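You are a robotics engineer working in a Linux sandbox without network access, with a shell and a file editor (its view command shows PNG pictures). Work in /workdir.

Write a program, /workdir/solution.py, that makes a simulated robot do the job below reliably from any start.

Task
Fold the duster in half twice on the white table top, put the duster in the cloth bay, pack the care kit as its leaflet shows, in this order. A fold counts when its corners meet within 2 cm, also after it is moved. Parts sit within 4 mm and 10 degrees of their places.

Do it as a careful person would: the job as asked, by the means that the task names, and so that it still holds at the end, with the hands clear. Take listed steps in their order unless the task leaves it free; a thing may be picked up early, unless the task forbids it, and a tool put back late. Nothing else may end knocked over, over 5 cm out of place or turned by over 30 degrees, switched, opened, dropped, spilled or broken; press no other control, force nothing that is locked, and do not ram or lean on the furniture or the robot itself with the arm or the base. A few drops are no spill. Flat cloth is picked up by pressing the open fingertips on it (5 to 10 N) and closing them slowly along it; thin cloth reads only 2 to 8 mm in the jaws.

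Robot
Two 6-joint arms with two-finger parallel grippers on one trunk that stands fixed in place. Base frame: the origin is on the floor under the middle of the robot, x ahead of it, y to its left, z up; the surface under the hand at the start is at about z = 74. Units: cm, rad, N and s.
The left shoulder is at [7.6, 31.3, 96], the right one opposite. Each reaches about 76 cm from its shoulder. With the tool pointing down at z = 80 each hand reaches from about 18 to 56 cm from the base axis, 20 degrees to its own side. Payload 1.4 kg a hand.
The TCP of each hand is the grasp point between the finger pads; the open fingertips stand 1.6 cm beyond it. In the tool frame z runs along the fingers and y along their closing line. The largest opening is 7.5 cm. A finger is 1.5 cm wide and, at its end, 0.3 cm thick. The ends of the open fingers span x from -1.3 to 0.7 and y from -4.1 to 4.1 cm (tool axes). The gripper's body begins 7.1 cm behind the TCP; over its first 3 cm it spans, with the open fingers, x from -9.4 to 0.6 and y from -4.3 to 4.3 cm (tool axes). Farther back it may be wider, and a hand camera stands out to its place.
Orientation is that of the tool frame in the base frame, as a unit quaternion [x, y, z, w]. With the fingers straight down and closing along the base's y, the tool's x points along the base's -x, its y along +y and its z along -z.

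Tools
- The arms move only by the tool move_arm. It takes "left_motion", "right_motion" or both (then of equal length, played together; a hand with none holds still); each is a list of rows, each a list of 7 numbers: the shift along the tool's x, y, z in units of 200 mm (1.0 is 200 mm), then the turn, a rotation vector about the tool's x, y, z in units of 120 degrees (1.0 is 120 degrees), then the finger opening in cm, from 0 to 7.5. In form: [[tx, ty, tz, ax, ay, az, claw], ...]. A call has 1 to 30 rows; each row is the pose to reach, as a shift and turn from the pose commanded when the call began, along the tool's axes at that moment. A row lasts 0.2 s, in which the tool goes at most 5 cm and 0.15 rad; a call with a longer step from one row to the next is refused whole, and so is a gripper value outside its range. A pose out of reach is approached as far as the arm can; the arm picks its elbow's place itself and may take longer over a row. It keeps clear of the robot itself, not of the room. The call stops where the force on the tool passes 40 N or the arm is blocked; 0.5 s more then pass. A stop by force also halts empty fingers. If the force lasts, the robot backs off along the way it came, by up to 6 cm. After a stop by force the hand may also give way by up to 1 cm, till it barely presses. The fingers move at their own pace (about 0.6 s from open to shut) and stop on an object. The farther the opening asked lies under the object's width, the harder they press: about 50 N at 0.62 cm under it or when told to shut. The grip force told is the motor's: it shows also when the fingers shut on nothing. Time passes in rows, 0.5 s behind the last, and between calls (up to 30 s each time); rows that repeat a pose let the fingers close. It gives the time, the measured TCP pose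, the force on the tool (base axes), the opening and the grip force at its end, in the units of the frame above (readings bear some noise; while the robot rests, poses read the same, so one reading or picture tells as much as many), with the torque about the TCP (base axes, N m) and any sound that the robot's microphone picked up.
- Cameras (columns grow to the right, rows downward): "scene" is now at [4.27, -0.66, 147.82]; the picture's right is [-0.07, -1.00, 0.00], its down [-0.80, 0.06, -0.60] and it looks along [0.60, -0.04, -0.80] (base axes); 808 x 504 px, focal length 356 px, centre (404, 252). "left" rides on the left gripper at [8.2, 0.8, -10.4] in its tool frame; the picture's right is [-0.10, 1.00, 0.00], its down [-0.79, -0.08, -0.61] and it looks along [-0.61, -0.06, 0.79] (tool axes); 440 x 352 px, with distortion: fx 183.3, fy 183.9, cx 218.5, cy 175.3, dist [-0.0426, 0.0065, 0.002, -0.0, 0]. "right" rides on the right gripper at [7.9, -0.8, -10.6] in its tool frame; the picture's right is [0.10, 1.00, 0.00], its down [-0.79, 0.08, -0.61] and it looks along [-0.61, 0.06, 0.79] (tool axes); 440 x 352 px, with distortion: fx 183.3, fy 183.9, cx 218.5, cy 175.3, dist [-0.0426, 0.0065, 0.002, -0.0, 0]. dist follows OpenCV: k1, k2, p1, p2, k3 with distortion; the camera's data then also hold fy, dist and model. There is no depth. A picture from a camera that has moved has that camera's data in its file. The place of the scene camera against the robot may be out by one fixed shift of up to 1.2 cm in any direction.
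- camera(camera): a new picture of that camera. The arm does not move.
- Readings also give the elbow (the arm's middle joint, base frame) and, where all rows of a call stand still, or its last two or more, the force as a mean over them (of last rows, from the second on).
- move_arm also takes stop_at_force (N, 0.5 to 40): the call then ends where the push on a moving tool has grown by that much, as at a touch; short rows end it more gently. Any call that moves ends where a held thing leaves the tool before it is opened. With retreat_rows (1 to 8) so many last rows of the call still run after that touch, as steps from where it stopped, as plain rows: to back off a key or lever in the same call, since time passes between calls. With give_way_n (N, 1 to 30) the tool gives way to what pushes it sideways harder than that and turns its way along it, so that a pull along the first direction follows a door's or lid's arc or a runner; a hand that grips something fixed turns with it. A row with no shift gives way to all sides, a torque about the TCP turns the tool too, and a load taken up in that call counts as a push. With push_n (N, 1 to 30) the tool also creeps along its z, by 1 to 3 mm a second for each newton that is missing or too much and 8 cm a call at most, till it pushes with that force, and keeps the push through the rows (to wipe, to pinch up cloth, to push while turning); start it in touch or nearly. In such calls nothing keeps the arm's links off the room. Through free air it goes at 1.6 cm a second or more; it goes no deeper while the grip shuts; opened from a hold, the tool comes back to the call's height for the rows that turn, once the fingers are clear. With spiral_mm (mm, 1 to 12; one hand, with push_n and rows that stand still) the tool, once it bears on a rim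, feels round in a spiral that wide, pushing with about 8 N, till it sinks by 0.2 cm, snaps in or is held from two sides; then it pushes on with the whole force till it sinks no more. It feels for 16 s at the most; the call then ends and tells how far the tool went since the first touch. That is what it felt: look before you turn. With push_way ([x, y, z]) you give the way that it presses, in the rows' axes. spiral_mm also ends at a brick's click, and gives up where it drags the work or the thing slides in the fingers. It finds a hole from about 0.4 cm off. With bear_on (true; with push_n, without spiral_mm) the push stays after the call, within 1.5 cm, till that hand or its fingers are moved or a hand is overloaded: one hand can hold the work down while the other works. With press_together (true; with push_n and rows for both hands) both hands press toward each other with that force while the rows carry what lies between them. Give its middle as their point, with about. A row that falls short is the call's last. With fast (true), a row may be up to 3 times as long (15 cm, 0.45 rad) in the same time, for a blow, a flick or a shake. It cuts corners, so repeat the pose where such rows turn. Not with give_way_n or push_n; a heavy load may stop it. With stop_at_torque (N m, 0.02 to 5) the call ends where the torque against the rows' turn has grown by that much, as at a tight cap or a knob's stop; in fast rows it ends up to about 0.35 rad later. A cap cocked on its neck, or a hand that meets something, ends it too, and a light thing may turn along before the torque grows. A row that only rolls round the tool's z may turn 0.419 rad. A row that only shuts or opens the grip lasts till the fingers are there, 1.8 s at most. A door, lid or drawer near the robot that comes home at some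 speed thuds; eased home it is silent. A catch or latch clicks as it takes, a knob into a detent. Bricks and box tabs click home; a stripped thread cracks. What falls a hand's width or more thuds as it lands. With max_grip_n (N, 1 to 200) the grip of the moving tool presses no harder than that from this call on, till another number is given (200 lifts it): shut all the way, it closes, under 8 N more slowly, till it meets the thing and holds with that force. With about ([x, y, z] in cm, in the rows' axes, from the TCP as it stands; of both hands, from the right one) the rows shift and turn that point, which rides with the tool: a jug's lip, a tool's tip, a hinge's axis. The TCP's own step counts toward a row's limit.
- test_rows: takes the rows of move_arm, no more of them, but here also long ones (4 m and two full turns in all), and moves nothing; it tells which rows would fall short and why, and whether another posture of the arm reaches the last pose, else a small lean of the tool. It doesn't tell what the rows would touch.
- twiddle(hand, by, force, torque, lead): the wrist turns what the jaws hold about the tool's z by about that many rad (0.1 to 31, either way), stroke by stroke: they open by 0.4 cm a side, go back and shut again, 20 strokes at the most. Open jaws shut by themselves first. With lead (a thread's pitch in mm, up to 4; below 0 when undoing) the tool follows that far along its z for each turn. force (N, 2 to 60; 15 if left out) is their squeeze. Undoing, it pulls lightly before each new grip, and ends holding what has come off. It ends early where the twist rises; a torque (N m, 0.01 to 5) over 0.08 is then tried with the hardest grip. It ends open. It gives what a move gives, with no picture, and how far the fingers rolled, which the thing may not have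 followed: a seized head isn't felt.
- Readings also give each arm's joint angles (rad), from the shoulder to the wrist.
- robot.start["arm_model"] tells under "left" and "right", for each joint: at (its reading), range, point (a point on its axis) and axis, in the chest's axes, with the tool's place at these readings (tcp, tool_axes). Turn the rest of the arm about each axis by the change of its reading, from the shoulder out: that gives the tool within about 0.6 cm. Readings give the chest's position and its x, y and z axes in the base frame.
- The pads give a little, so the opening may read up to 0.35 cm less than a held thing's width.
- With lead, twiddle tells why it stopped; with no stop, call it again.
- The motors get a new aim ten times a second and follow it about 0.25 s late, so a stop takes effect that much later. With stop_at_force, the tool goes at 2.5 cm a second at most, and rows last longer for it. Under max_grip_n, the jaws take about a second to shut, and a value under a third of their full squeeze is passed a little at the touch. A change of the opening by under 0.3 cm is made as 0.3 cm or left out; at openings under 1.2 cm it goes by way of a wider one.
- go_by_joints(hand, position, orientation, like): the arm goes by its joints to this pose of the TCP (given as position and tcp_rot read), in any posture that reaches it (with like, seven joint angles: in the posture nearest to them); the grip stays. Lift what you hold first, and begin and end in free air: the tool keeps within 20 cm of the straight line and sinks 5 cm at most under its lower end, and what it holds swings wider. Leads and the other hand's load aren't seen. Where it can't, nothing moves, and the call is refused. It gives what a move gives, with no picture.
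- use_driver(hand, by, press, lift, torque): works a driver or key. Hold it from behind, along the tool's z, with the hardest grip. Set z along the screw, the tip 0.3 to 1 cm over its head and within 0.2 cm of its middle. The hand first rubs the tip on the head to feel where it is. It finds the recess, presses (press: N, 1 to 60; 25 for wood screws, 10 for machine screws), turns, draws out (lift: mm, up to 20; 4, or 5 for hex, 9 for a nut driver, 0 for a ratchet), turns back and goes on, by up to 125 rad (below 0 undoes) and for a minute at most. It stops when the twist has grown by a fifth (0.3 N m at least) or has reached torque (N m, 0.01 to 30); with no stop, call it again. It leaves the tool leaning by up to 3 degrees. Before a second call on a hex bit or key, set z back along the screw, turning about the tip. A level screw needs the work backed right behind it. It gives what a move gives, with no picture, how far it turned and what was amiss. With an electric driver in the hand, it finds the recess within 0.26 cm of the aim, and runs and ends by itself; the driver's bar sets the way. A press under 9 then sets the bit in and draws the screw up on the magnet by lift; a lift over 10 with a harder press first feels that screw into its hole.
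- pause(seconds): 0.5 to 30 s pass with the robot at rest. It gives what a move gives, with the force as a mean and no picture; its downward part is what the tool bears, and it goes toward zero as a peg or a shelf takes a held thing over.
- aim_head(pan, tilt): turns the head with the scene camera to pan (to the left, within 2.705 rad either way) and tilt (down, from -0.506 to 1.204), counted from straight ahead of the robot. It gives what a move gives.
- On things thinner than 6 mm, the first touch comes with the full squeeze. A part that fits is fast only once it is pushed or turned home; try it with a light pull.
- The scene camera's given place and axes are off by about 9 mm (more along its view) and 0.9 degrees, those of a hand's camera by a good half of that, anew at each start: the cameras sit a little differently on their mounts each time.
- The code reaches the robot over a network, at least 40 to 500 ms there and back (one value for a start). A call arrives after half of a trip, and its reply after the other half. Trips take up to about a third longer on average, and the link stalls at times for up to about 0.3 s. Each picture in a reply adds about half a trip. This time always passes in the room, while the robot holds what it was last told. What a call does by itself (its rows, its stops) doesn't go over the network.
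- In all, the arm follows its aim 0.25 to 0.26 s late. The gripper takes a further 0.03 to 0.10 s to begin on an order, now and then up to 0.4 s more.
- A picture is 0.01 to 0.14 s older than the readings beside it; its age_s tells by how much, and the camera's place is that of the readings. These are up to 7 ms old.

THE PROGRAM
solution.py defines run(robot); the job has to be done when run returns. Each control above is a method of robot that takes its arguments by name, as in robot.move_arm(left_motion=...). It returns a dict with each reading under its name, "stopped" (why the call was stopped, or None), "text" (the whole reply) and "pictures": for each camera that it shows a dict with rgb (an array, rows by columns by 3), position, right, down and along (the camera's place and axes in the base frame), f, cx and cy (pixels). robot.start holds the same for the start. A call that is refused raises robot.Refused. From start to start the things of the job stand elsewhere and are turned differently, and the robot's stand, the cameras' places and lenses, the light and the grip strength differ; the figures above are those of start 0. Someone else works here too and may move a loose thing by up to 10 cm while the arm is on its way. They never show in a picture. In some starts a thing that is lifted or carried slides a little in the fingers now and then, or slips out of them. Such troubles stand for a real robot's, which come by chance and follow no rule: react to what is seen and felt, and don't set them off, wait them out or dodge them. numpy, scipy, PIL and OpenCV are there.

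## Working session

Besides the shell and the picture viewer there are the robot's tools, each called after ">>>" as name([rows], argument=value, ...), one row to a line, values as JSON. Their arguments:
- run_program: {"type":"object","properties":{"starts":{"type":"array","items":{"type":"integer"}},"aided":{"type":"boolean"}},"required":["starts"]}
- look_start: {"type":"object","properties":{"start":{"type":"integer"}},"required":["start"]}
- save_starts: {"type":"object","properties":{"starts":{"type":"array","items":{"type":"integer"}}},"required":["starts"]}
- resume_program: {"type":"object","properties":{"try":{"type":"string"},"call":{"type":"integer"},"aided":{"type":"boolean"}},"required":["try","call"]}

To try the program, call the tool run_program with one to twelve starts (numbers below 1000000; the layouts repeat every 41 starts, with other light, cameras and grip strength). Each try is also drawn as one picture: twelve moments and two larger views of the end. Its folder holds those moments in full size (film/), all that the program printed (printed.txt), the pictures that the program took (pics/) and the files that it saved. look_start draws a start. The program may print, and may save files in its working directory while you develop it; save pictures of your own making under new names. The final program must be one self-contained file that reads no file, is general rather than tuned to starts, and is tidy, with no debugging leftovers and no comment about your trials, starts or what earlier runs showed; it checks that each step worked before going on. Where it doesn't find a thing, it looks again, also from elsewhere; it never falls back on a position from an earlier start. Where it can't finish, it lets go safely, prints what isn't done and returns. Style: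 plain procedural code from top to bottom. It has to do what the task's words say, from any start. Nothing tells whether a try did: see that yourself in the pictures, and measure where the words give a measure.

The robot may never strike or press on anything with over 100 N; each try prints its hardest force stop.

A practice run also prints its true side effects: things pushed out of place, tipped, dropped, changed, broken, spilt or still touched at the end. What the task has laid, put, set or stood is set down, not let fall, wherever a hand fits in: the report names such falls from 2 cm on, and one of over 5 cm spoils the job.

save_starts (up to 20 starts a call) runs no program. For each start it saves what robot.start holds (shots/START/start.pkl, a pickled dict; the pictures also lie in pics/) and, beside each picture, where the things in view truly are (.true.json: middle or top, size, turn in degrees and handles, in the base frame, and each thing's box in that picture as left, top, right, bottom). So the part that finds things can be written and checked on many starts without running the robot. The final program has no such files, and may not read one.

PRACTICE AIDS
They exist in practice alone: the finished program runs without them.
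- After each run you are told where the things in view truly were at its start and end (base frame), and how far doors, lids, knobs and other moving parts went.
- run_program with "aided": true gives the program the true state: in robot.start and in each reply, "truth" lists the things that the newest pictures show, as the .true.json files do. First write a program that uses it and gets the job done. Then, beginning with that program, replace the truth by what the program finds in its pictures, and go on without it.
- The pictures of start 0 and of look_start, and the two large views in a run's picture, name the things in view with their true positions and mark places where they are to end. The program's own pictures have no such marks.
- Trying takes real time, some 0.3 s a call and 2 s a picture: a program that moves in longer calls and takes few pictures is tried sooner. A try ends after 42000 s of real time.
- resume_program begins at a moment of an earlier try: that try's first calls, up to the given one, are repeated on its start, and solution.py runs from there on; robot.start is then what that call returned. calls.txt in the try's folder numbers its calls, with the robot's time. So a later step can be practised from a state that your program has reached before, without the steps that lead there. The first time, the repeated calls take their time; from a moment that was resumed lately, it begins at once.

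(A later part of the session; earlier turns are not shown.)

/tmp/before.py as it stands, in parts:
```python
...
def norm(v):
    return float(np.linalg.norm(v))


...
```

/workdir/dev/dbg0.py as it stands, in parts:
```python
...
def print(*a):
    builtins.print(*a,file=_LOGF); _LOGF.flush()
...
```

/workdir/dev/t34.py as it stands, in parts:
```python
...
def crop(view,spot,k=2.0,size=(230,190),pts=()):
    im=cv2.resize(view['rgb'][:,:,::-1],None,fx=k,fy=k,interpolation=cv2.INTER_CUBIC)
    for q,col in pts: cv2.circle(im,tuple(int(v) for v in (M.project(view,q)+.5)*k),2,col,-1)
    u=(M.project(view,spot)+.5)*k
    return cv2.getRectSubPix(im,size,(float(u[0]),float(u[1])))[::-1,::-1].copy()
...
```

>>> run_program(starts=[31,32,33,34,35,36,37,38,39,40], aided=false)

```text
start 31: the program ran to its end; ended at 1666 s after 1143 calls; force stops 0; side effects: none; picture: runs/216_start31/film.png
truly, at the start (base frame, cm): duster middle [42.1, 4.0, 76.0], its own corners [[38.1, -0.9, 74.1], [47.1, -6.3, 74.1], [38.2, 0.2, 78.2], [38.3, 16.3, 74.1]], 22% lying open; white table top top [56.0, -2.0, 74.0], turned -90.0 degrees; cloth bay top [49.5, -34.5, 74.4], turned -90.0 degrees; worktop oil bottle middle [30.4, 28.9, 79.6], turned -124.0 degrees; green beeswax tin middle [68.5, 17.2, 76.3], turned 14.0 degrees; touch up pot middle [35.9, 35.6, 76.9], turned 112.0 degrees; cork block middle [37.9, 26.5, 77.7], turned 101.0 degrees; brown filler stick middle [41.7, 39.9, 77.0], turned 147.0 degrees; white filler stick middle [48.9, 45.0, 77.0], turned 169.0 degrees; black filler stick middle [32.4, 5.3, 77.0], turned 107.0 degrees; yellow filler stick middle [43.3, 24.7, 77.0], turned 109.0 degrees; care kit caddy middle [43.1, -34.5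, 75.7], turned -90.0 degrees
truly, at the end (base frame, cm): duster middle [48.6, -36.1, 74.7], its own corners [[40.4, -31.0, 75.7], [40.3, -31.1, 75.8], [40.2, -31.0, 74.5], [41.2, -31.5, 75.5]], 26% lying open; white table top top [56.0, -2.0, 74.0], turned -90.0 degrees; cloth bay top [49.5, -34.5, 74.4], turned -90.0 degrees; worktop oil bottle middle [34.4, -27.7, 80.0], turned 90.0 degrees; green beeswax tin middle [34.5, -34.4, 76.7], turned -90.0 degrees; touch up pot middle [34.4, -41.2, 77.3], turned -18.0 degrees; cork block middle [28.2, -34.4, 78.1], turned -90.0 degrees; brown filler stick middle [28.2, -39.9, 77.4], turned -90.0 degrees; white filler stick middle [28.3, -25.3, 77.4], turned 180.0 degrees; black filler stick middle [28.2, -43.7, 77.4], turned 90.0 degrees; yellow filler stick middle [28.3, -29.0, 77.4], turned 90.0 degrees; care kit caddy middle [43.1, -34.5, 75.7], turned -90.0 degrees; folded shorts middle [41.0, 78.8, 76.4], turned -89.0 degrees; folded shorts middle [40.4, 77.9, 74.8], turned -91.0 degrees
The duster is not neat after one fold: beginning anew.
In place: duster, pot, tin, bottle, cork, black, brown, yellow, white

start 32: the program ran to its end; ended at 2389 s after 1248 calls; force stops 0; side effects: none; picture: runs/216_start32/film.png
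truly, at the start (base frame, cm): duster middle [45.2, -2.5, 76.5], its own corners [[39.8, -1.5, 74.1], [43.8, -11.7, 74.1], [39.0, -5.5, 77.2], [45.6, 10.2, 74.1]], 20% lying open; white table top top [61.0, -2.0, 74.0], turned -90.0 degrees; cloth bay top [54.5, -34.5, 74.4], turned -90.0 degrees; worktop oil bottle middle [50.3, 38.3, 79.6], turned -24.0 degrees; green beeswax tin middle [58.8, 23.1, 76.3], turned -158.0 degrees; touch up pot middle [37.0, 44.1, 76.9], turned -155.0 degrees; cork block middle [71.0, 24.9, 77.7], turned 28.0 degrees; brown filler stick middle [45.3, 16.0, 77.0], turned 55.0 degrees; white filler stick middle [36.7, 19.4, 77.0], turned 114.0 degrees; black filler stick middle [33.4, 37.3, 77.0], turned -90.0 degrees; yellow filler stick middle [48.2, 25.8, 77.0], turned -165.0 degrees; care kit caddy middle [48.1, -34.5, 75.7], turned -90.0 degrees
truly, at the end (base frame, cm): duster middle [53.8, -35.0, 74.8], its own corners [[46.3, -28.9, 74.5], [46.6, -28.4, 74.6], [46.3, -28.8, 74.9], [45.9, -29.2, 74.5]], 26% lying open; white table top top [61.0, -2.0, 74.0], turned -90.0 degrees; cloth bay top [54.5, -34.5, 74.4], turned -90.0 degrees; worktop oil bottle middle [39.4, -27.7, 80.0], turned -169.0 degrees; green beeswax tin middle [39.5, -34.4, 76.7], turned 104.0 degrees; touch up pot middle [39.6, -41.2, 77.3], turned 77.0 degrees; cork block middle [33.2, -34.4, 78.1], turned -91.0 degrees; brown filler stick middle [33.3, -39.9, 77.4], turned -90.0 degrees; white filler stick middle [33.3, -25.3, 77.4], turned -1.0 degrees; black filler stick middle [33.2, -43.6, 77.4], turned 180.0 degrees; yellow filler stick middle [33.3, -29.0, 77.4], turned 180.0 degrees; care kit caddy middle [48.2, -34.5, 75.7], turned -90.0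 degrees; folded shorts middle [46.0, 78.8, 76.4], turned -89.0 degrees; folded shorts middle [45.4, 78.0, 74.8], turned -91.0 degrees
The duster is not neat after two folds: beginning anew.
In place: duster, pot, tin, bottle, cork, black, brown, yellow, white

start 33: the program ran to its end; ended at 2320 s after 1197 calls; force stops 1, the hardest at 53 N; side effects: ck paint on the floor; ck cloth on the floor; picture: runs/216_start33/film.png
truly, at the start (base frame, cm): duster middle [49.5, -2.9, 76.1], its own corners [[45.4, -6.5, 74.1], [54.5, -12.1, 74.1], [46.2, -6.8, 79.1], [45.4, 9.4, 74.1]], 23% lying open; cloth bay top [49.5, -34.5, 74.4], turned -90.0 degrees; worktop oil bottle middle [65.6, 36.8, 79.6], turned -176.0 degrees; green beeswax tin middle [67.4, 20.6, 76.3], turned 28.0 degrees; touch up pot middle [48.0, 18.9, 76.9], turned 88.0 degrees; cork block middle [28.0, 10.9, 77.7], turned 130.0 degrees; brown filler stick middle [36.4, 40.5, 77.0], turned 120.0 degrees; white filler stick middle [37.0, 31.5, 77.0], turned -39.0 degrees; black filler stick middle [38.4, 20.1, 77.0], turned -179.0 degrees; yellow filler stick middle [54.2, 8.6, 77.0], turned -174.0 degrees; care kit caddy middle [43.1, -34.5, 75.7], turned -90.0 degrees
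truly, at the end (base frame, cm): white table top top [56.0, -2.0, 74.0], turned -90.0 degrees; cloth bay top [49.5, -34.5, 74.4], turned -90.0 degrees; worktop oil bottle middle [34.4, -27.7, 80.0], turned 35.0 degrees; green beeswax tin middle [34.4, -34.4, 76.7], turned -68.0 degrees; cork block middle [23.9, -34.3, 77.3], turned 90.0 degrees; brown filler stick middle [28.2, -39.9, 77.4], turned -90.0 degrees; white filler stick middle [28.3, -25.4, 77.4], turned -179.0 degrees; black filler stick middle [28.2, -43.6, 77.4], turned -90.0 degrees; yellow filler stick middle [28.2, -29.1, 77.4], turned -180.0 degrees; care kit caddy middle [43.2, -34.5, 75.7], turned -90.0 degrees; folded shorts middle [41.0, 78.8, 76.4], turned -89.0 degrees; folded shorts middle [40.4, 78.0, 74.8], turned -91.0 degrees
The part 'pot' has slipped.
Not done: folding the duster and putting it in the cloth bay (the duster is not to be found).
Not done: packing the part 'pot' (the part 'pot' is not to be found).
Not done: packing the part 'pot' (the part 'pot' is not to be found).
In place: tin, bottle, cork, black, brown, yellow, white

start 34: the program ran to its end; ended at 5575 s after 2799 calls; force stops 0; side effects: none; picture: runs/216_start34/film.png
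truly, at the start (base frame, cm): duster middle [36.7, -13.0, 76.2], its own corners [[31.7, -13.6, 74.4], [37.9, -22.4, 74.1], [30.7, -16.7, 76.6], [34.2, -0.5, 74.1]], 22% lying open; white table top top [51.0, -17.0, 74.0], turned -90.0 degrees; cloth bay top [44.5, -49.5, 74.4], turned -90.0 degrees; worktop oil bottle middle [23.3, 24.3, 79.6], turned -121.0 degrees; green beeswax tin middle [52.8, 7.8, 76.3], turned 70.0 degrees; touch up pot middle [22.2, -8.0, 76.9], turned 77.0 degrees; cork block middle [23.8, 15.4, 77.7], turned 67.0 degrees; brown filler stick middle [37.1, 7.1, 77.0], turned -122.0 degrees; white filler stick middle [32.5, 27.5, 77.0], turned 1.0 degrees; black filler stick middle [48.7, 24.9, 77.0], turned 6.0 degrees; yellow filler stick middle [45.8, 10.7, 77.0], turned -157.0 degrees; care kit caddy middle [38.1, -49.5, 75.7], turned -90.0 degrees; folded shorts middle [36.0, 63.8, 76.4], turned -89.0 degrees; folded shorts middle [35.4, 62.9, 74.8], turned -91.0 degrees; care kit leaflet middle [72.8, -37.7, 87.3], turned -88.0 degrees
truly, at the end (base frame, cm): duster middle [44.1, -51.3, 74.8], its own corners [[36.2, -46.1, 74.8], [36.1, -46.0, 75.4], [35.7, -46.8, 74.7], [35.8, -46.8, 75.0]], 25% lying open; white table top top [51.0, -17.0, 74.0], turned -90.0 degrees; cloth bay top [44.5, -49.5, 74.4], turned -90.0 degrees; worktop oil bottle middle [23.3, 24.3, 79.6], turned -121.0 degrees; green beeswax tin middle [29.5, -49.4, 76.7], turned -33.0 degrees; touch up pot middle [29.5, -56.3, 77.3], turned -28.0 degrees; cork block middle [23.2, -49.5, 78.1], turned -90.0 degrees; brown filler stick middle [23.3, -54.9, 77.4], turned 90.0 degrees; white filler stick middle [23.2, -40.4, 77.4], turned -90.0 degrees; black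 filler stick middle [23.2, -58.6, 77.4], turned -180.0 degrees; yellow filler stick middle [23.3, -44.0, 77.4], turned 90.0 degrees; care kit caddy middle [38.1, -49.5, 75.7], turned -90.0 degrees; folded shorts middle [36.0, 63.8, 76.4], turned -89.0 degrees; folded shorts middle [35.4, 62.9, 74.8], turned -91.0 degrees
Not done: finding the part 'bottle' (the part 'bottle' is not to be found).
The duster is not neat after two folds: beginning anew.
The duster is not neat after one fold: beginning anew.
The duster is not neat after one fold: beginning anew.
The duster is not neat after one fold: beginning anew.
Not done: packing the part 'bottle' (the part 'bottle' is not to be found).
Not done: packing the part 'bottle' (the part 'bottle' is not to be found).
In place: duster, pot, tin, cork, black, brown, yellow, white

start 35: the program ran to its end; ended at 8538 s after 3823 calls; force stops 0; side effects: none; picture: runs/216_start35/film.png
truly, at the start (base frame, cm): duster middle [49.5, -15.7, 76.0], its own corners [[43.6, -16.5, 74.1], [50.8, -26.5, 74.1], [44.3, -18.0, 78.5], [46.3, -2.7, 74.1]], 24% lying open; white table top top [61.0, -12.0, 74.0], turned -90.0 degrees; cloth bay top [54.5, -44.5, 74.4], turned -90.0 degrees; worktop oil bottle middle [65.7, 7.5, 79.6], turned 122.0 degrees; green beeswax tin middle [66.5, 21.0, 76.3], turned -149.0 degrees; touch up pot middle [56.8, 7.8, 76.9], turned -5.0 degrees; cork block middle [42.3, 29.9, 77.7], turned 27.0 degrees; brown filler stick middle [42.1, 3.5, 77.0], turned -48.0 degrees; white filler stick middle [53.2, 14.6, 77.0], turned -150.0 degrees; black filler stick middle [47.3, 10.7, 77.0], turned 59.0 degrees; yellow filler stick middle [76.6, 18.7, 77.0], turned 121.0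 degrees; care kit caddy middle [48.1, -44.5, 75.7], turned -90.0 degrees; folded shorts middle [46.0, 68.8, 76.4], turned -89.0 degrees; folded shorts middle [45.4, 67.9, 74.8], turned -91.0 degrees
truly, at the end (base frame, cm): duster middle [48.7, -4.5, 74.3], its own corners [[61.6, -18.1, 74.7], [61.4, 8.8, 75.2], [36.6, 7.5, 74.7], [36.2, -19.2, 75.1]], 88% lying open; white table top top [61.0, -12.0, 74.0], turned -90.0 degrees; cloth bay top [54.5, -44.5, 74.4], turned -90.0 degrees; worktop oil bottle middle [39.6, -37.6, 80.0], turned 55.0 degrees; green beeswax tin middle [51.6, 37.7, 76.3], turned -174.0 degrees; touch up pot middle [39.6, -51.3, 77.3], turned -82.0 degrees; cork block middle [33.3, -44.5, 78.1], turned -90.0 degrees; brown filler stick middle [43.1, 40.8, 77.0], turned 16.0 degrees; white filler stick middle [44.6, 36.0, 77.0], turned -81.0 degrees; black filler stick middle [52.1, 27.2, 77.0], turned 86.0 degrees; yellow filler stick middle [76.6, 18.7, 77.0], turned 121.0 degrees; care kit caddy middle [48.2, -44.5, 75.7], turned -90.0 degrees; folded shorts middle [46.0, 68.8, 76.4], turned -89.0 degrees; folded shorts middle [45.4, 67.9, 74.8], turned -91.0 degrees
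The duster is not neat in the bay: beginning anew.
The duster is not neat after one fold: beginning anew.
The duster is not neat after two folds: beginning anew.
Not done: folding the duster and putting it in the cloth bay (the duster does not lie folded in the cloth bay).
Not done: packing the part 'tin' (no hand can take it where it is).
Not done: packing the part 'black' (no hand can take it where it is).
Not done: packing the part 'brown' (no hand can take it where it is).
Not done: packing the part 'yellow' (no hand can take it where it is).
Not done: packing the part 'white' (no hand can take it where it is).
Not done: packing the part 'tin' (no hand can take it where it is).
Not done: packing the part 'black' (no hand can take it where it is).
Not done: packing the part 'brown' (no hand can take it where it is).
Not done: packing the part 'yellow' (no hand can take it where it is).
Not done: packing the part 'white' (no hand can take it where it is).
In place: pot, bottle, cork

start 36: the program ran to its end; ended at 6633 s after 3402 calls; force stops 0; side effects: none; picture: runs/216_start36/film.png
truly, at the start (base frame, cm): duster middle [44.3, -8.3, 76.3], its own corners [[39.6, -10.4, 74.1], [46.7, -17.4, 74.1], [37.1, -12.0, 76.7], [48.2, 5.6, 74.1]], 22% lying open; white table top top [51.0, -12.0, 74.0], turned -90.0 degrees; cloth bay top [44.5, -44.5, 74.4], turned -90.0 degrees; worktop oil bottle middle [36.2, 13.9, 79.6], turned -106.0 degrees; green beeswax tin middle [62.5, 20.6, 76.3], turned 107.0 degrees; touch up pot middle [46.1, 30.1, 76.9], turned 163.0 degrees; cork block middle [25.6, -3.0, 77.7], turned 45.0 degrees; brown filler stick middle [61.1, 8.3, 77.0], turned -133.0 degrees; white filler stick middle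 [51.1, 20.6, 77.0], turned -164.0 degrees; black filler stick middle [45.4, 13.4, 77.0], turned 150.0 degrees; yellow filler stick middle [44.1, 17.5, 77.0], turned 12.0 degrees; care kit caddy middle [38.1, -44.5, 75.7], turned -90.0 degrees; folded shorts middle [36.0, 68.8, 76.4], turned -89.0 degrees; folded shorts middle [35.4, 67.9, 74.8], turned -91.0 degrees; care kit leaflet middle [69.6, -44.4, 87.3], turned -82.0 degrees
truly, at the end (base frame, cm): duster middle [43.7, -46.3, 74.8], its own corners [[34.3, -43.4, 74.7], [34.4, -43.3, 74.5], [34.6, -42.5, 74.5], [36.9, -40.5, 74.8]], 26% lying open; white table top top [51.0, -12.0, 74.0], turned -90.0 degrees; cloth bay top [44.4, -44.5, 74.4], turned -90.0 degrees; worktop oil bottle middle [29.4, -37.5, 80.0], turned 134.0 degrees; green beeswax tin middle [29.5, -44.4, 76.7], turned -18.0 degrees; touch up pot middle [29.5, -51.2, 77.3], turned 14.0 degrees; cork block middle [23.2, -44.5, 78.1], turned -90.0 degrees; brown filler stick middle [23.2, -49.9, 77.4], turned 90.0 degrees; white filler stick middle [23.1, -35.3, 77.4], turned 90.0 degrees; black filler stick middle [23.2, -53.6, 77.4], turned 0.0 degrees; yellow filler stick middle [23.1, -39.0, 77.4], turned -90.0 degrees; care kit caddy middle [38.1, -44.5, 75.7], turned -90.0 degrees; folded shorts middle [36.0, 68.8, 76.4], turned -89.0 degrees; folded shorts middle [35.4, 67.9, 74.8], turned -91.0 degrees
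The duster is not neat in the bay: beginning anew.
The duster is not neat after two folds: beginning anew.
The duster is not neat after one fold: beginning anew.
The duster is not neat after two folds: beginning anew.
The duster is not neat after one fold: beginning anew.
In place: duster, pot, tin, bottle, cork, black, brown, yellow, white

start 37: the program ran to its end; ended at 8574 s after 4327 calls; force stops 0; side effects: none; picture: runs/216_start37/film.png
truly, at the start (base frame, cm): duster middle [43.1, 5.3, 76.3], its own corners [[38.1, 5.2, 74.1], [40.1, -5.6, 75.7], [37.8, 1.2, 76.3], [42.1, 17.9, 74.1]], 21% lying open; cloth bay top [44.5, -29.5, 74.4], turned -90.0 degrees; worktop oil bottle middle [27.3, 12.7, 79.6], turned 24.0 degrees; green beeswax tin middle [60.4, 21.5, 76.3], turned -35.0 degrees; touch up pot middle [37.5, 23.7, 76.9], turned 138.0 degrees; cork block middle [44.4, 42.5, 77.7], turned 120.0 degrees; brown filler stick middle [33.5, 48.0, 77.0], turned 94.0 degrees; white filler stick middle [34.6, 52.4, 77.0], turned -16.0 degrees; black filler stick middle [33.8, 32.5, 77.0], turned -87.0 degrees; yellow filler stick middle [33.6, 42.0, 77.0], turned 95.0 degrees; care kit caddy middle [38.1, -29.5, 75.7], turned -90.0 degrees
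truly, at the end (base frame, cm): duster middle [43.0, 4.4, 74.2], its own corners [[51.6, -10.4, 75.7], [50.0, 16.7, 74.9], [30.5, 20.1, 74.1], [28.3, -9.0, 74.1]], 85% lying open; white table top top [51.0, 3.0, 74.0], turned -90.0 degrees; cloth bay top [45.8, -29.5, 74.4], turned -90.0 degrees; worktop oil bottle middle [43.9, 54.2, 79.6], turned 102.0 degrees; green beeswax tin middle [53.8, 34.5, 76.3], turned -14.0 degrees; touch up pot middle [30.9, -36.2, 77.3], turned -26.0 degrees; cork block middle [44.4, 42.5, 77.7], turned 120.0 degrees; brown filler stick middle [24.6, -35.0, 77.4], turned 0.0 degrees; white filler stick middle [24.6, -20.3, 77.4], turned -90.0 degrees; black filler stick middle [24.5, -38.7, 77.4], turned 180.0 degrees; yellow filler stick middle [24.6, -24.1, 77.4], turned 1.0 degrees; care kit caddy middle [39.5, -29.5, 75.7], turned -90.0 degrees; folded shorts middle [36.0, 83.8, 76.4], turned -89.0 degrees; folded shorts middle [35.4, 83.0, 74.8], turned -91.0 degrees
The duster is not neat after two folds: beginning anew.
The duster is not neat after one fold: beginning anew.
The duster is not neat after two folds: beginning anew.
The duster is not neat after one fold: beginning anew.
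The duster is not neat in the bay: beginning anew.
The duster is not neat after two folds: beginning anew.
The duster is not neat after one fold: beginning anew.
The duster is not neat after one fold: beginning anew.
Not done: folding the duster and putting it in the cloth bay (the duster does not lie folded in the cloth bay).
Not done: packing the part 'tin' (no hand can take it where it is).
Not done: packing the part 'bottle' (no hand can take it where it is).
Not done: packing the part 'cork' (no hand can take it where it is).
Not done: packing the part 'tin' (no hand can take it where it is).
Not done: packing the part 'bottle' (no hand can take it where it is).
Not done: packing the part 'cork' (no hand can take it where it is).
In place: pot, black, brown, yellow, white

start 38: the program ran to its end; ended at 6430 s after 3316 calls; force stops 0; side effects: none; picture: runs/216_start38/film.png
truly, at the start (base frame, cm): duster middle [38.4, 0.4, 75.7], its own corners [[32.5, 0.0, 74.1], [35.0, -11.5, 74.1], [32.6, -1.3, 77.2], [43.1, 13.7, 74.1]], 23% lying open; white table top top [51.0, -2.0, 74.0], turned -90.0 degrees; cloth bay top [44.5, -34.5, 74.4], turned -90.0 degrees; worktop oil bottle middle [31.3, 14.4, 79.6], turned -173.0 degrees; green beeswax tin middle [38.5, 45.2, 76.3], turned 10.0 degrees; touch up pot middle [21.6, 40.4, 76.9], turned -74.0 degrees; cork block middle [52.3, 19.8, 77.7], turned 63.0 degrees; brown filler stick middle [42.3, 19.3, 77.0], turned -112.0 degrees; white filler stick middle [24.6, 24.3, 77.0], turned -96.0 degrees; black filler stick middle [51.0, 37.8, 77.0], turned -66.0 degrees; yellow filler stick middle [45.1, 27.5, 77.0], turned -147.0 degrees; care kit caddy middle [38.1, -34.5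, 75.7], turned -90.0 degrees
truly, at the end (base frame, cm): duster middle [47.6, -33.8, 74.7], its own corners [[41.1, -26.3, 74.8], [40.9, -27.1, 74.5], [40.8, -27.0, 75.0], [41.2, -26.3, 74.9]], 27% lying open; white table top top [51.0, -2.0, 74.0], turned -90.0 degrees; cloth bay top [46.3, -34.4, 74.4], turned -90.0 degrees; worktop oil bottle middle [31.4, -27.4, 80.0], turned 175.0 degrees; green beeswax tin middle [31.3, -34.1, 76.7], turned -134.0 degrees; touch up pot middle [31.2, -41.0, 77.3], turned 119.0 degrees; cork block middle [25.1, -34.2, 78.1], turned -91.0 degrees; brown filler stick middle [25.0, -39.6, 77.4], turned 89.0 degrees; white filler stick middle [25.1, -25.1, 77.4], turned -90.0 degrees; black filler stick middle [24.9, -43.4, 77.4], turned 180.0 degrees; yellow filler stick middle [25.1, -28.8, 77.4], turned 180.0 degrees; care kit caddy middle [39.9, -34.3, 75.7], turned -90.0 degrees; folded shorts middle [36.0, 78.8, 76.4], turned -89.0 degrees; folded shorts middle [35.4, 78.0, 74.8], turned -91.0 degrees
The duster is not neat after one fold: beginning anew.
The duster is not neat after one fold: beginning anew.
The duster is not neat after two folds: beginning anew.
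The duster is not neat after two folds: beginning anew.
The duster is not neat after one fold: beginning anew.
The duster is not neat after two folds: beginning anew.
In place: duster, pot, tin, bottle, cork, black, brown, yellow, white

start 39: the program ran to its end; ended at 1841 s after 940 calls; force stops 0; side effects: none; picture: runs/216_start39/film.png
truly, at the start (base frame, cm): duster middle [51.1, 6.1, 76.2], its own corners [[47.4, 1.9, 74.1], [55.0, -5.5, 74.1], [45.6, 2.4, 76.7], [47.7, 17.2, 74.1]], 22% lying open; white table top top [61.0, 3.0, 74.0], turned -90.0 degrees; cloth bay top [54.5, -29.5, 74.4], turned -90.0 degrees; worktop oil bottle middle [52.9, 47.0, 79.6], turned 68.0 degrees; green beeswax tin middle [42.2, 29.2, 76.3], turned 123.0 degrees; touch up pot middle [36.7, 52.7, 76.9], turned 125.0 degrees; cork block middle [41.8, 40.6, 77.7], turned -88.0 degrees; brown filler stick middle [35.6, 39.8, 77.0], turned -98.0 degrees; white filler stick middle [50.9, 27.0, 77.0], turned 96.0 degrees; black filler stick middle [34.2, 20.2, 77.0], turned 104.0 degrees; yellow filler stick middle [30.0, 23.5, 77.0], turned 157.0 degrees; care kit caddy middle [48.1, -29.5, 75.7], turned -90.0 degrees
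truly, at the end (base frame, cm): duster middle [55.1, -30.1, 74.8], its own corners [[49.2, -22.5, 74.6], [50.1, -22.5, 74.8], [49.1, -22.6, 74.5], [48.7, -22.6, 74.5]], 26% lying open; white table top top [61.0, 3.0, 74.0], turned -90.0 degrees; cloth bay top [54.6, -29.9, 74.4], turned -90.0 degrees; worktop oil bottle middle [39.8, -22.8, 80.0], turned 15.0 degrees; green beeswax tin middle [39.8, -29.6, 76.7], turned 47.0 degrees; touch up pot middle [39.7, -36.5, 77.3], turned -20.0 degrees; cork block middle [33.4, -29.6, 78.1], turned 90.0 degrees; brown filler stick middle [33.4, -35.1, 77.4], turned 90.0 degrees; white filler stick middle [33.5, -20.5, 77.4], turned 90.0 degrees; black filler stick middle [33.4, -38.9, 77.4], turned 0.0 degrees; yellow filler stick middle [33.5, -24.2, 77.4], turned 180.0 degrees; care kit caddy middle [48.3, -29.8, 75.7], turned -90.0 degrees
In place: duster, pot, tin, bottle, cork, black, brown, yellow, white

start 40: the program ran to its end; ended at 5649 s after 2952 calls; force stops 0; side effects: none; picture: runs/216_start40/film.png
truly, at the start (base frame, cm): duster middle [47.9, -14.7, 76.0], its own corners [[42.6, -13.8, 74.1], [45.7, -25.3, 74.1], [42.1, -15.4, 78.3], [50.0, -3.0, 74.1]], 22% lying open; white table top top [56.0, -12.0, 74.0], turned -90.0 degrees; cloth bay top [49.5, -44.5, 74.4], turned -90.0 degrees; worktop oil bottle middle [60.1, 11.5, 79.6], turned 139.0 degrees; green beeswax tin middle [35.3, 5.5, 76.3], turned 20.0 degrees; touch up pot middle [50.5, 30.9, 76.9], turned 31.0 degrees; cork block middle [66.0, 24.3, 77.7], turned 161.0 degrees; brown filler stick middle [52.2, 7.6, 77.0], turned -55.0 degrees; white filler stick middle [26.8, 14.9, 77.0], turned -136.0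 degrees; black filler stick middle [28.3, 20.2, 77.0], turned -73.0 degrees; yellow filler stick middle [35.3, 15.2, 77.0], turned -25.0 degrees; care kit caddy middle [43.1, -44.5, 75.7], turned -90.0 degrees
truly, at the end (base frame, cm): duster middle [48.6, -46.0, 74.8], its own corners [[39.9, -41.8, 75.7], [39.9, -42.1, 74.6], [40.0, -41.9, 74.6], [40.1, -41.5, 75.6]], 26% lying open; white table top top [56.0, -12.0, 74.0], turned -90.0 degrees; cloth bay top [49.5, -44.5, 74.4], turned -90.0 degrees; worktop oil bottle middle [34.6, -37.7, 80.0], turned 4.0 degrees; green beeswax tin middle [34.6, -44.4, 76.7], turned -59.0 degrees; touch up pot middle [34.6, -51.2, 77.3], turned -105.0 degrees; cork block middle [28.3, -44.4, 78.1], turned -90.0 degrees; brown filler stick middle [28.3, -50.0, 77.4], turned -180.0 degrees; white filler stick middle [28.3, -35.3, 77.4], turned 180.0 degrees; black filler stick middle [28.3, -53.6, 77.4], turned 90.0 degrees; yellow filler stick middle [28.3, -39.0, 77.4], turned 90.0 degrees; care kit caddy middle [43.1, -44.5, 75.7], turned -90.0 degrees; folded shorts middle [41.0, 68.8, 76.4], turned -89.0 degrees; folded shorts middle [40.4, 67.9, 74.8], turned -91.0 degrees
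The duster is not neat in the bay: beginning anew.
The duster is not neat after one fold: beginning anew.
The duster is not neat after one fold: beginning anew.
The duster is not neat after one fold: beginning anew.
The duster is not neat after one fold: beginning anew.
The duster is not neat after one fold: beginning anew.
The duster is not neat after two folds: beginning anew.
In place: duster, pot, tin, bottle, cork, black, brown, yellow, white
```

```bash
cd /workdir/runs; python3 - <<'E'
import numpy as np,itertools
C={31:[[40.4,-31.0,75.7],[40.3,-31.1,75.8],[40.2,-31.0,74.5],[41.2,-31.5,75.5]],32:[[46.3,-28.9,74.5],[46.6,-28.4,74.6],[46.3,-28.8,74.9],[45.9,-29.2,74.5]],34:[[36.2,-46.1,74.8],[36.1,-46.0,75.4],[35.7,-46.8,74.7],[35.8,-46.8,75.0]],36:[[34.3,-43.4,74.7],[34.4,-43.3,74.5],[34.6,-42.5,74.5],[36.9,-40.5,74.8]],38:[[41.1,-26.3,74.8],[40.9,-27.1,74.5],[40.8,-27.0,75.0],[41.2,-26.3,74.9]],39:[[49.2,-22.5,74.6],[50.1,-22.5,74.8],[49.1,-22.6,74.5],[48.7,-22.6,74.5]],40:[[39.9,-41.8,75.7],[39.9,-42.1,74.6],[40.0,-41.9,74.6],[40.1,-41.5,75.6]]}
print({k:round(max(np.linalg.norm(np.subtract(a,b)) for a,b in itertools.combinations(v,2)),2).item() for k,v in C.items()})
E
ls 216_start33; ls 216_start33/pics | wc -l; ls 216_start33/pics | head -44 | tr '\n' ' '; cat 216_start33/pics/$(ls 216_start33/pics | grep json | sed -n 8p); ls 216_start35/pics | wc -l; head -12 216_start33/calls.txt; grep -l "pics/" ../dev/*.py | tr '\n' ' '
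```

```text
{31: 1.5, 32: 1.07, 34: 1.14, 36: 3.9, 38: 0.94, 39: 1.44, 40: 1.18}
calls.txt
film
film.png
pics
printed.txt
solution.py
576
000_left.json 000_left.png 000_right.json 000_right.png 000_scene.json 000_scene.png 005_scene.json 005_scene.png 008_left.json 008_left.png 010_right.json 010_right.png 014_left.json 014_left.png 015_right.json 015_right.png 019_left.json 019_left.png 020_right.json 020_right.png 023_left.json 023_left.png 025_right.json 025_right.png 028_left.json 028_left.png 030_right.json 030_right.png 033_left.json 033_left.png 034_right.json 034_right.png 039_left.json 039_left.png 040_right.json 040_right.png 044_left.json 044_left.png 045_right.json 045_right.png 049_scene.json 049_scene.png 056_right.json 056_right.png {"position": [29.65, -18.18, 104.07], "right": [-0.9599, 0.2803, -0.0012], "down": [0.211, 0.7254, 0.6552], "along": [0.1845, 0.6287, -0.7554], "f": 183.3, "cx": 218.5, "cy": 175.3, "fy": 183.9, "dist": [-0.0426, 0.0065, 0.002, -0.0, 0], "model": "radial", "age_s": 0.015}1288
1 0.2 s test_rows
2 3.8 s move_arm
3 5.3 s aim_head
4 5.7 s camera
5 9.3 s move_arm
6 10.7 s pause
7 11.0 s camera
8 11.6 s camera
9 14.8 s move_arm
10 16.2 s pause
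11 16.6 s camera
12 17.2 s camera
../dev/p11.py ../dev/p4.py ../dev/p7.py ../dev/p8.py ../dev/pt.py ../dev/t19.py ../dev/t20.py ../dev/t22.py ../dev/t23.py ../dev/t25.py ../dev/t29.py ../dev/t34.py ../dev/t47.py ../dev/t8.py 
```

View /workdir/runs/216_start33/film.png

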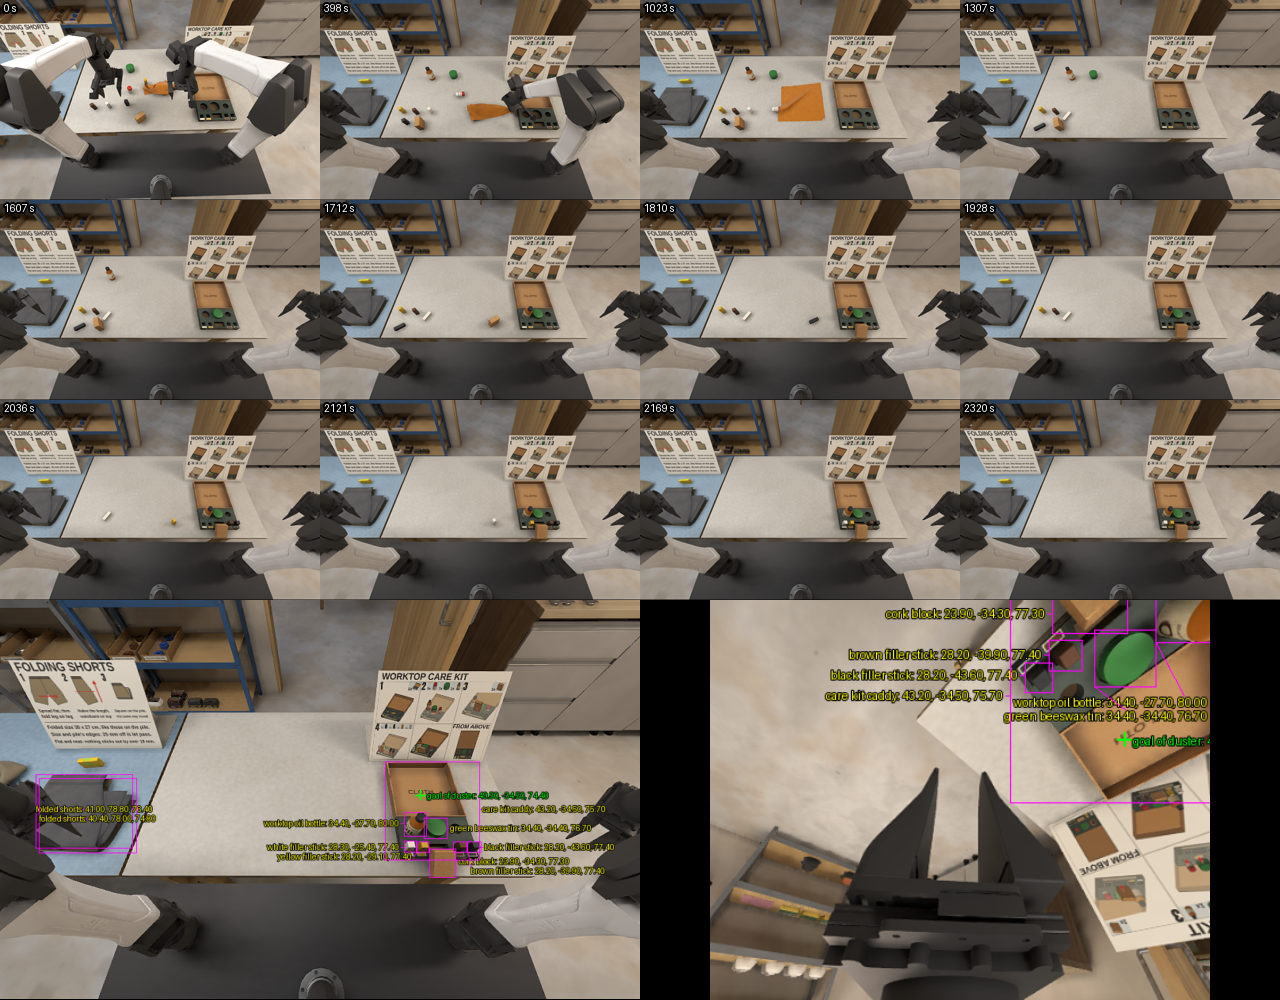

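```bash
cd /workdir/dev; cat > sheet.py <<'E'
import sys,glob,os
from PIL import Image,ImageDraw
run,t0,t1,out=sys.argv[1],float(sys.argv[2]),float(sys.argv[3]),sys.argv[4]
box=tuple(map(int,sys.argv[5].split(','))); w=int(sys.argv[6]); cols=int(sys.argv[7]); cam=sys.argv[8] if len(sys.argv)>8 else 'scene'
T={int(l.split()[0]):float(l.split()[1]) for l in open(f'/workdir/runs/{run}/calls.txt')}
cams=[int(l.split()[0]) for l in open(f'/workdir/runs/{run}/calls.txt') if l.split()[3]=='camera']
fs=sorted((f for f in glob.glob(f'/workdir/runs/{run}/pics/*.png') if not os.path.basename(f).startswith('000')),key=lambda f:int(os.path.basename(f).split('_')[0]))
if len(fs)!=len(cams): print('count',len(fs),len(cams))
sel=[(T[c],f) for c,f in zip(cams,fs) if any(k in f for k in cam.split(',')) and t0<=T[c]<=t1]
h=w*(box[3]-box[1])//(box[2]-box[0]); o=Image.new('RGB',(w*cols,h*-(-len(sel)//cols)))
for k,(t,f) in enumerate(sel):
    im=Image.open(f).convert('RGB').crop(box).resize((w,h),Image.LANCZOS); ImageDraw.Draw(im).text((2,1),'%d #%s'%(t,os.path.basename(f).split('_')[0]),fill=(0,0,255)); o.paste(im,(k%cols*w,k//cols*h))
o.save(out); print(len(sel),o.size)
E
python3 sheet.py 216_start33 0 1330 /tmp/a.png 230,130,530,330 210 8 & python3 sheet.py 216_start35 150 8100 /tmp/b.png 320,160,520,310 112 16; wait
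```

```text
40 (1680, 700)
183 (1792, 1008)
```

View /tmp/a.png

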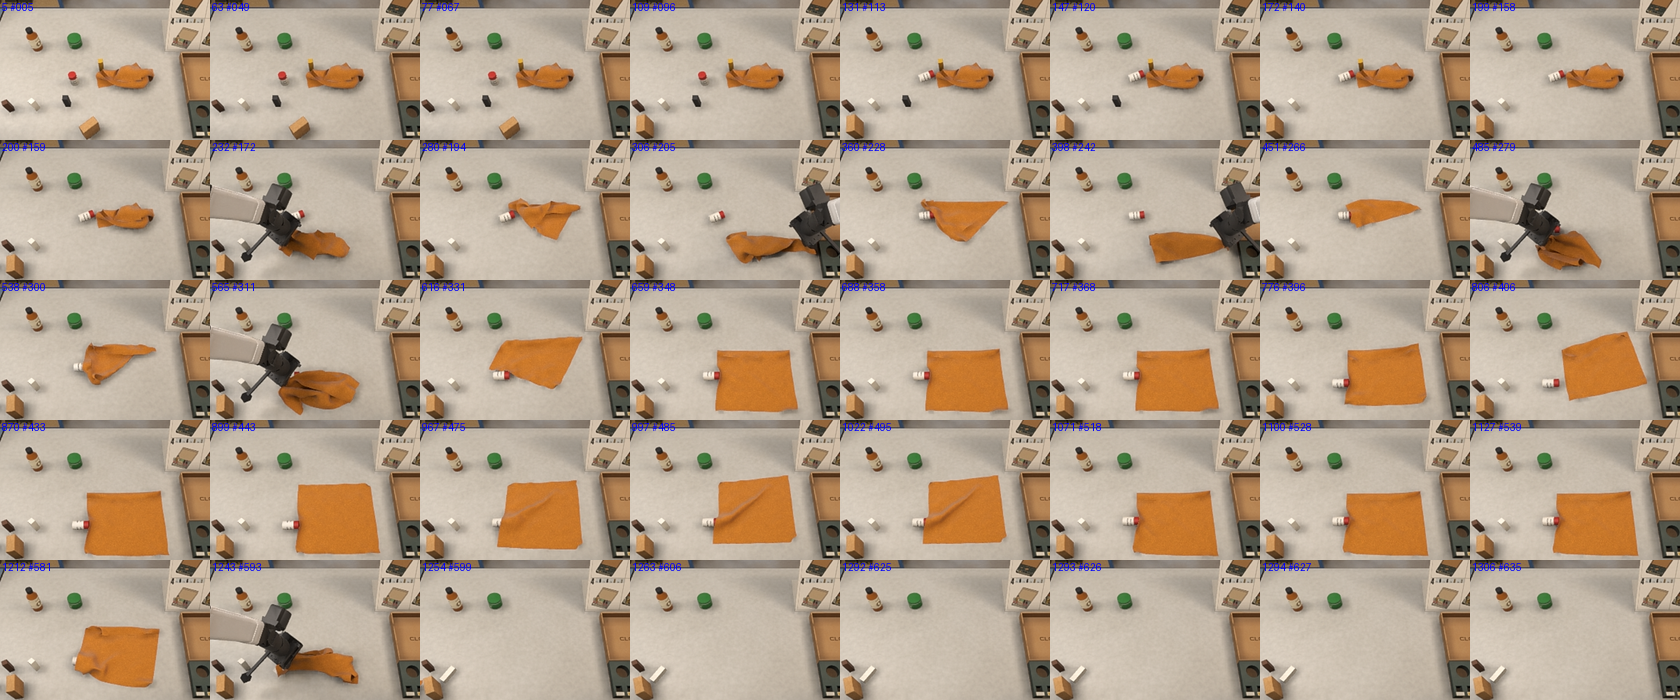

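View /tmp/b.png

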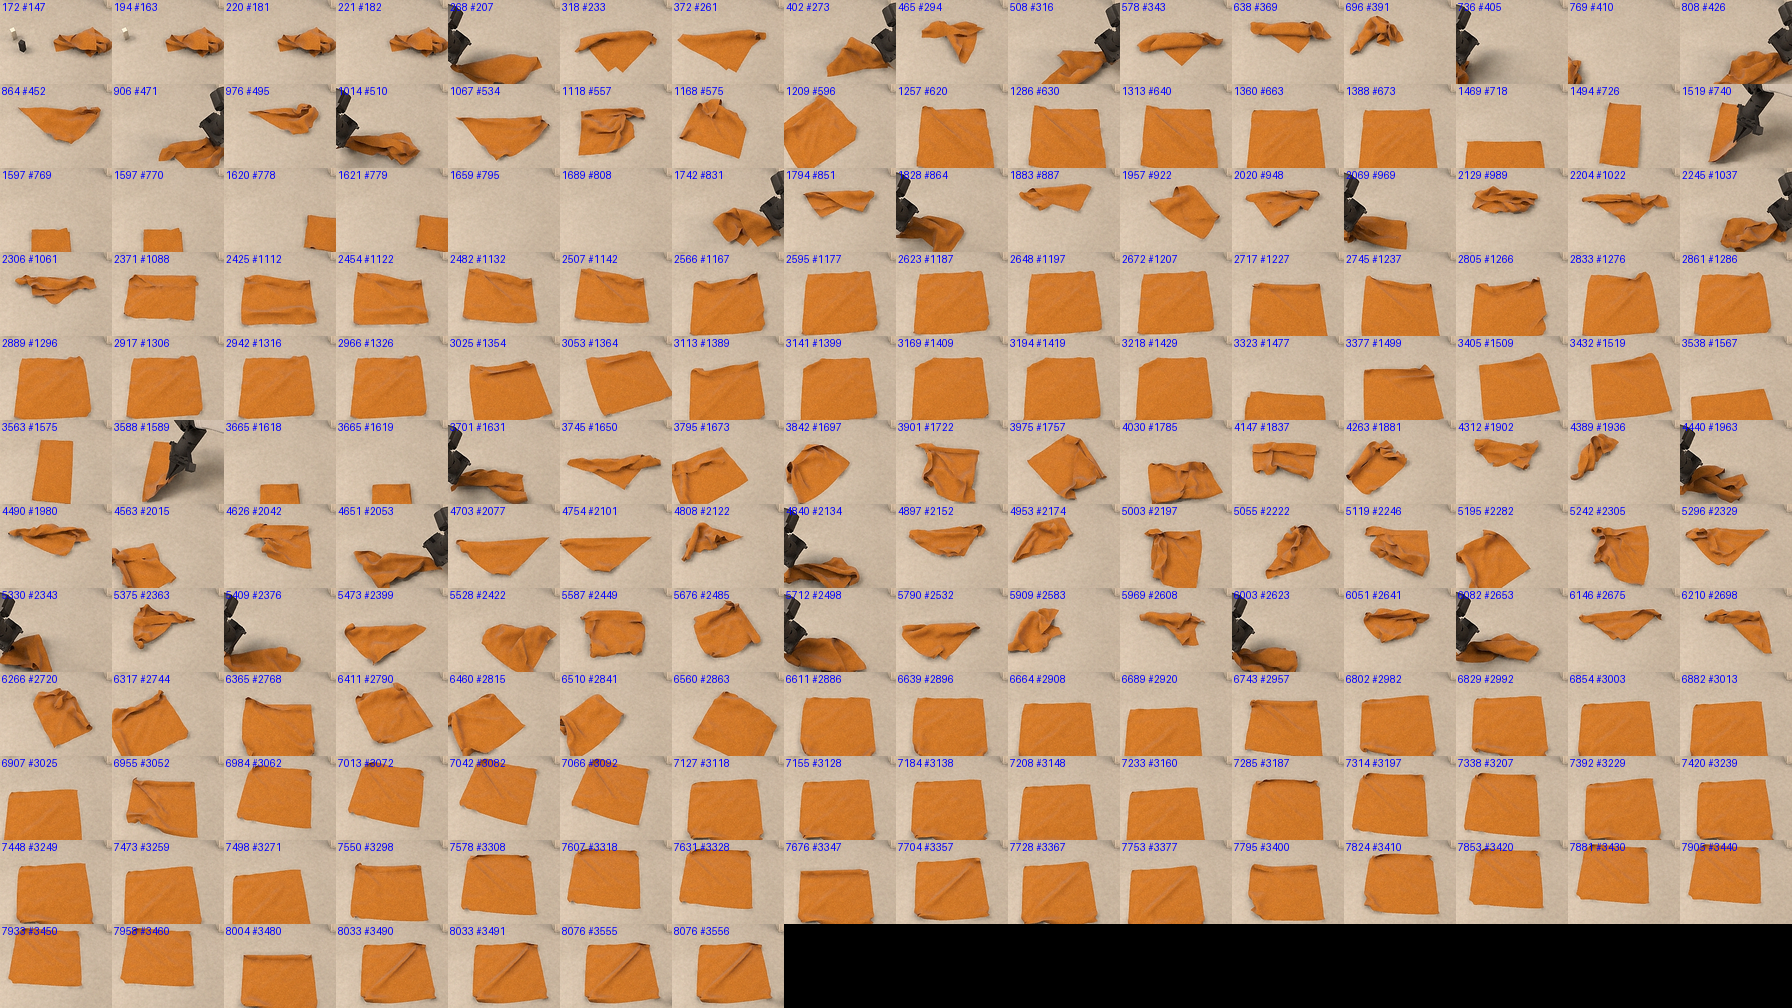

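>>> save_starts(starts=[33,34,36])

```text
shots/33: start.pkl, pics/000_scene.true.json, pics/000_right.true.json, pics/000_left.true.json
shots/34: start.pkl, pics/000_scene.true.json, pics/000_right.true.json, pics/000_left.true.json
shots/36: start.pkl, pics/000_scene.true.json, pics/000_right.true.json, pics/000_left.true.json
```

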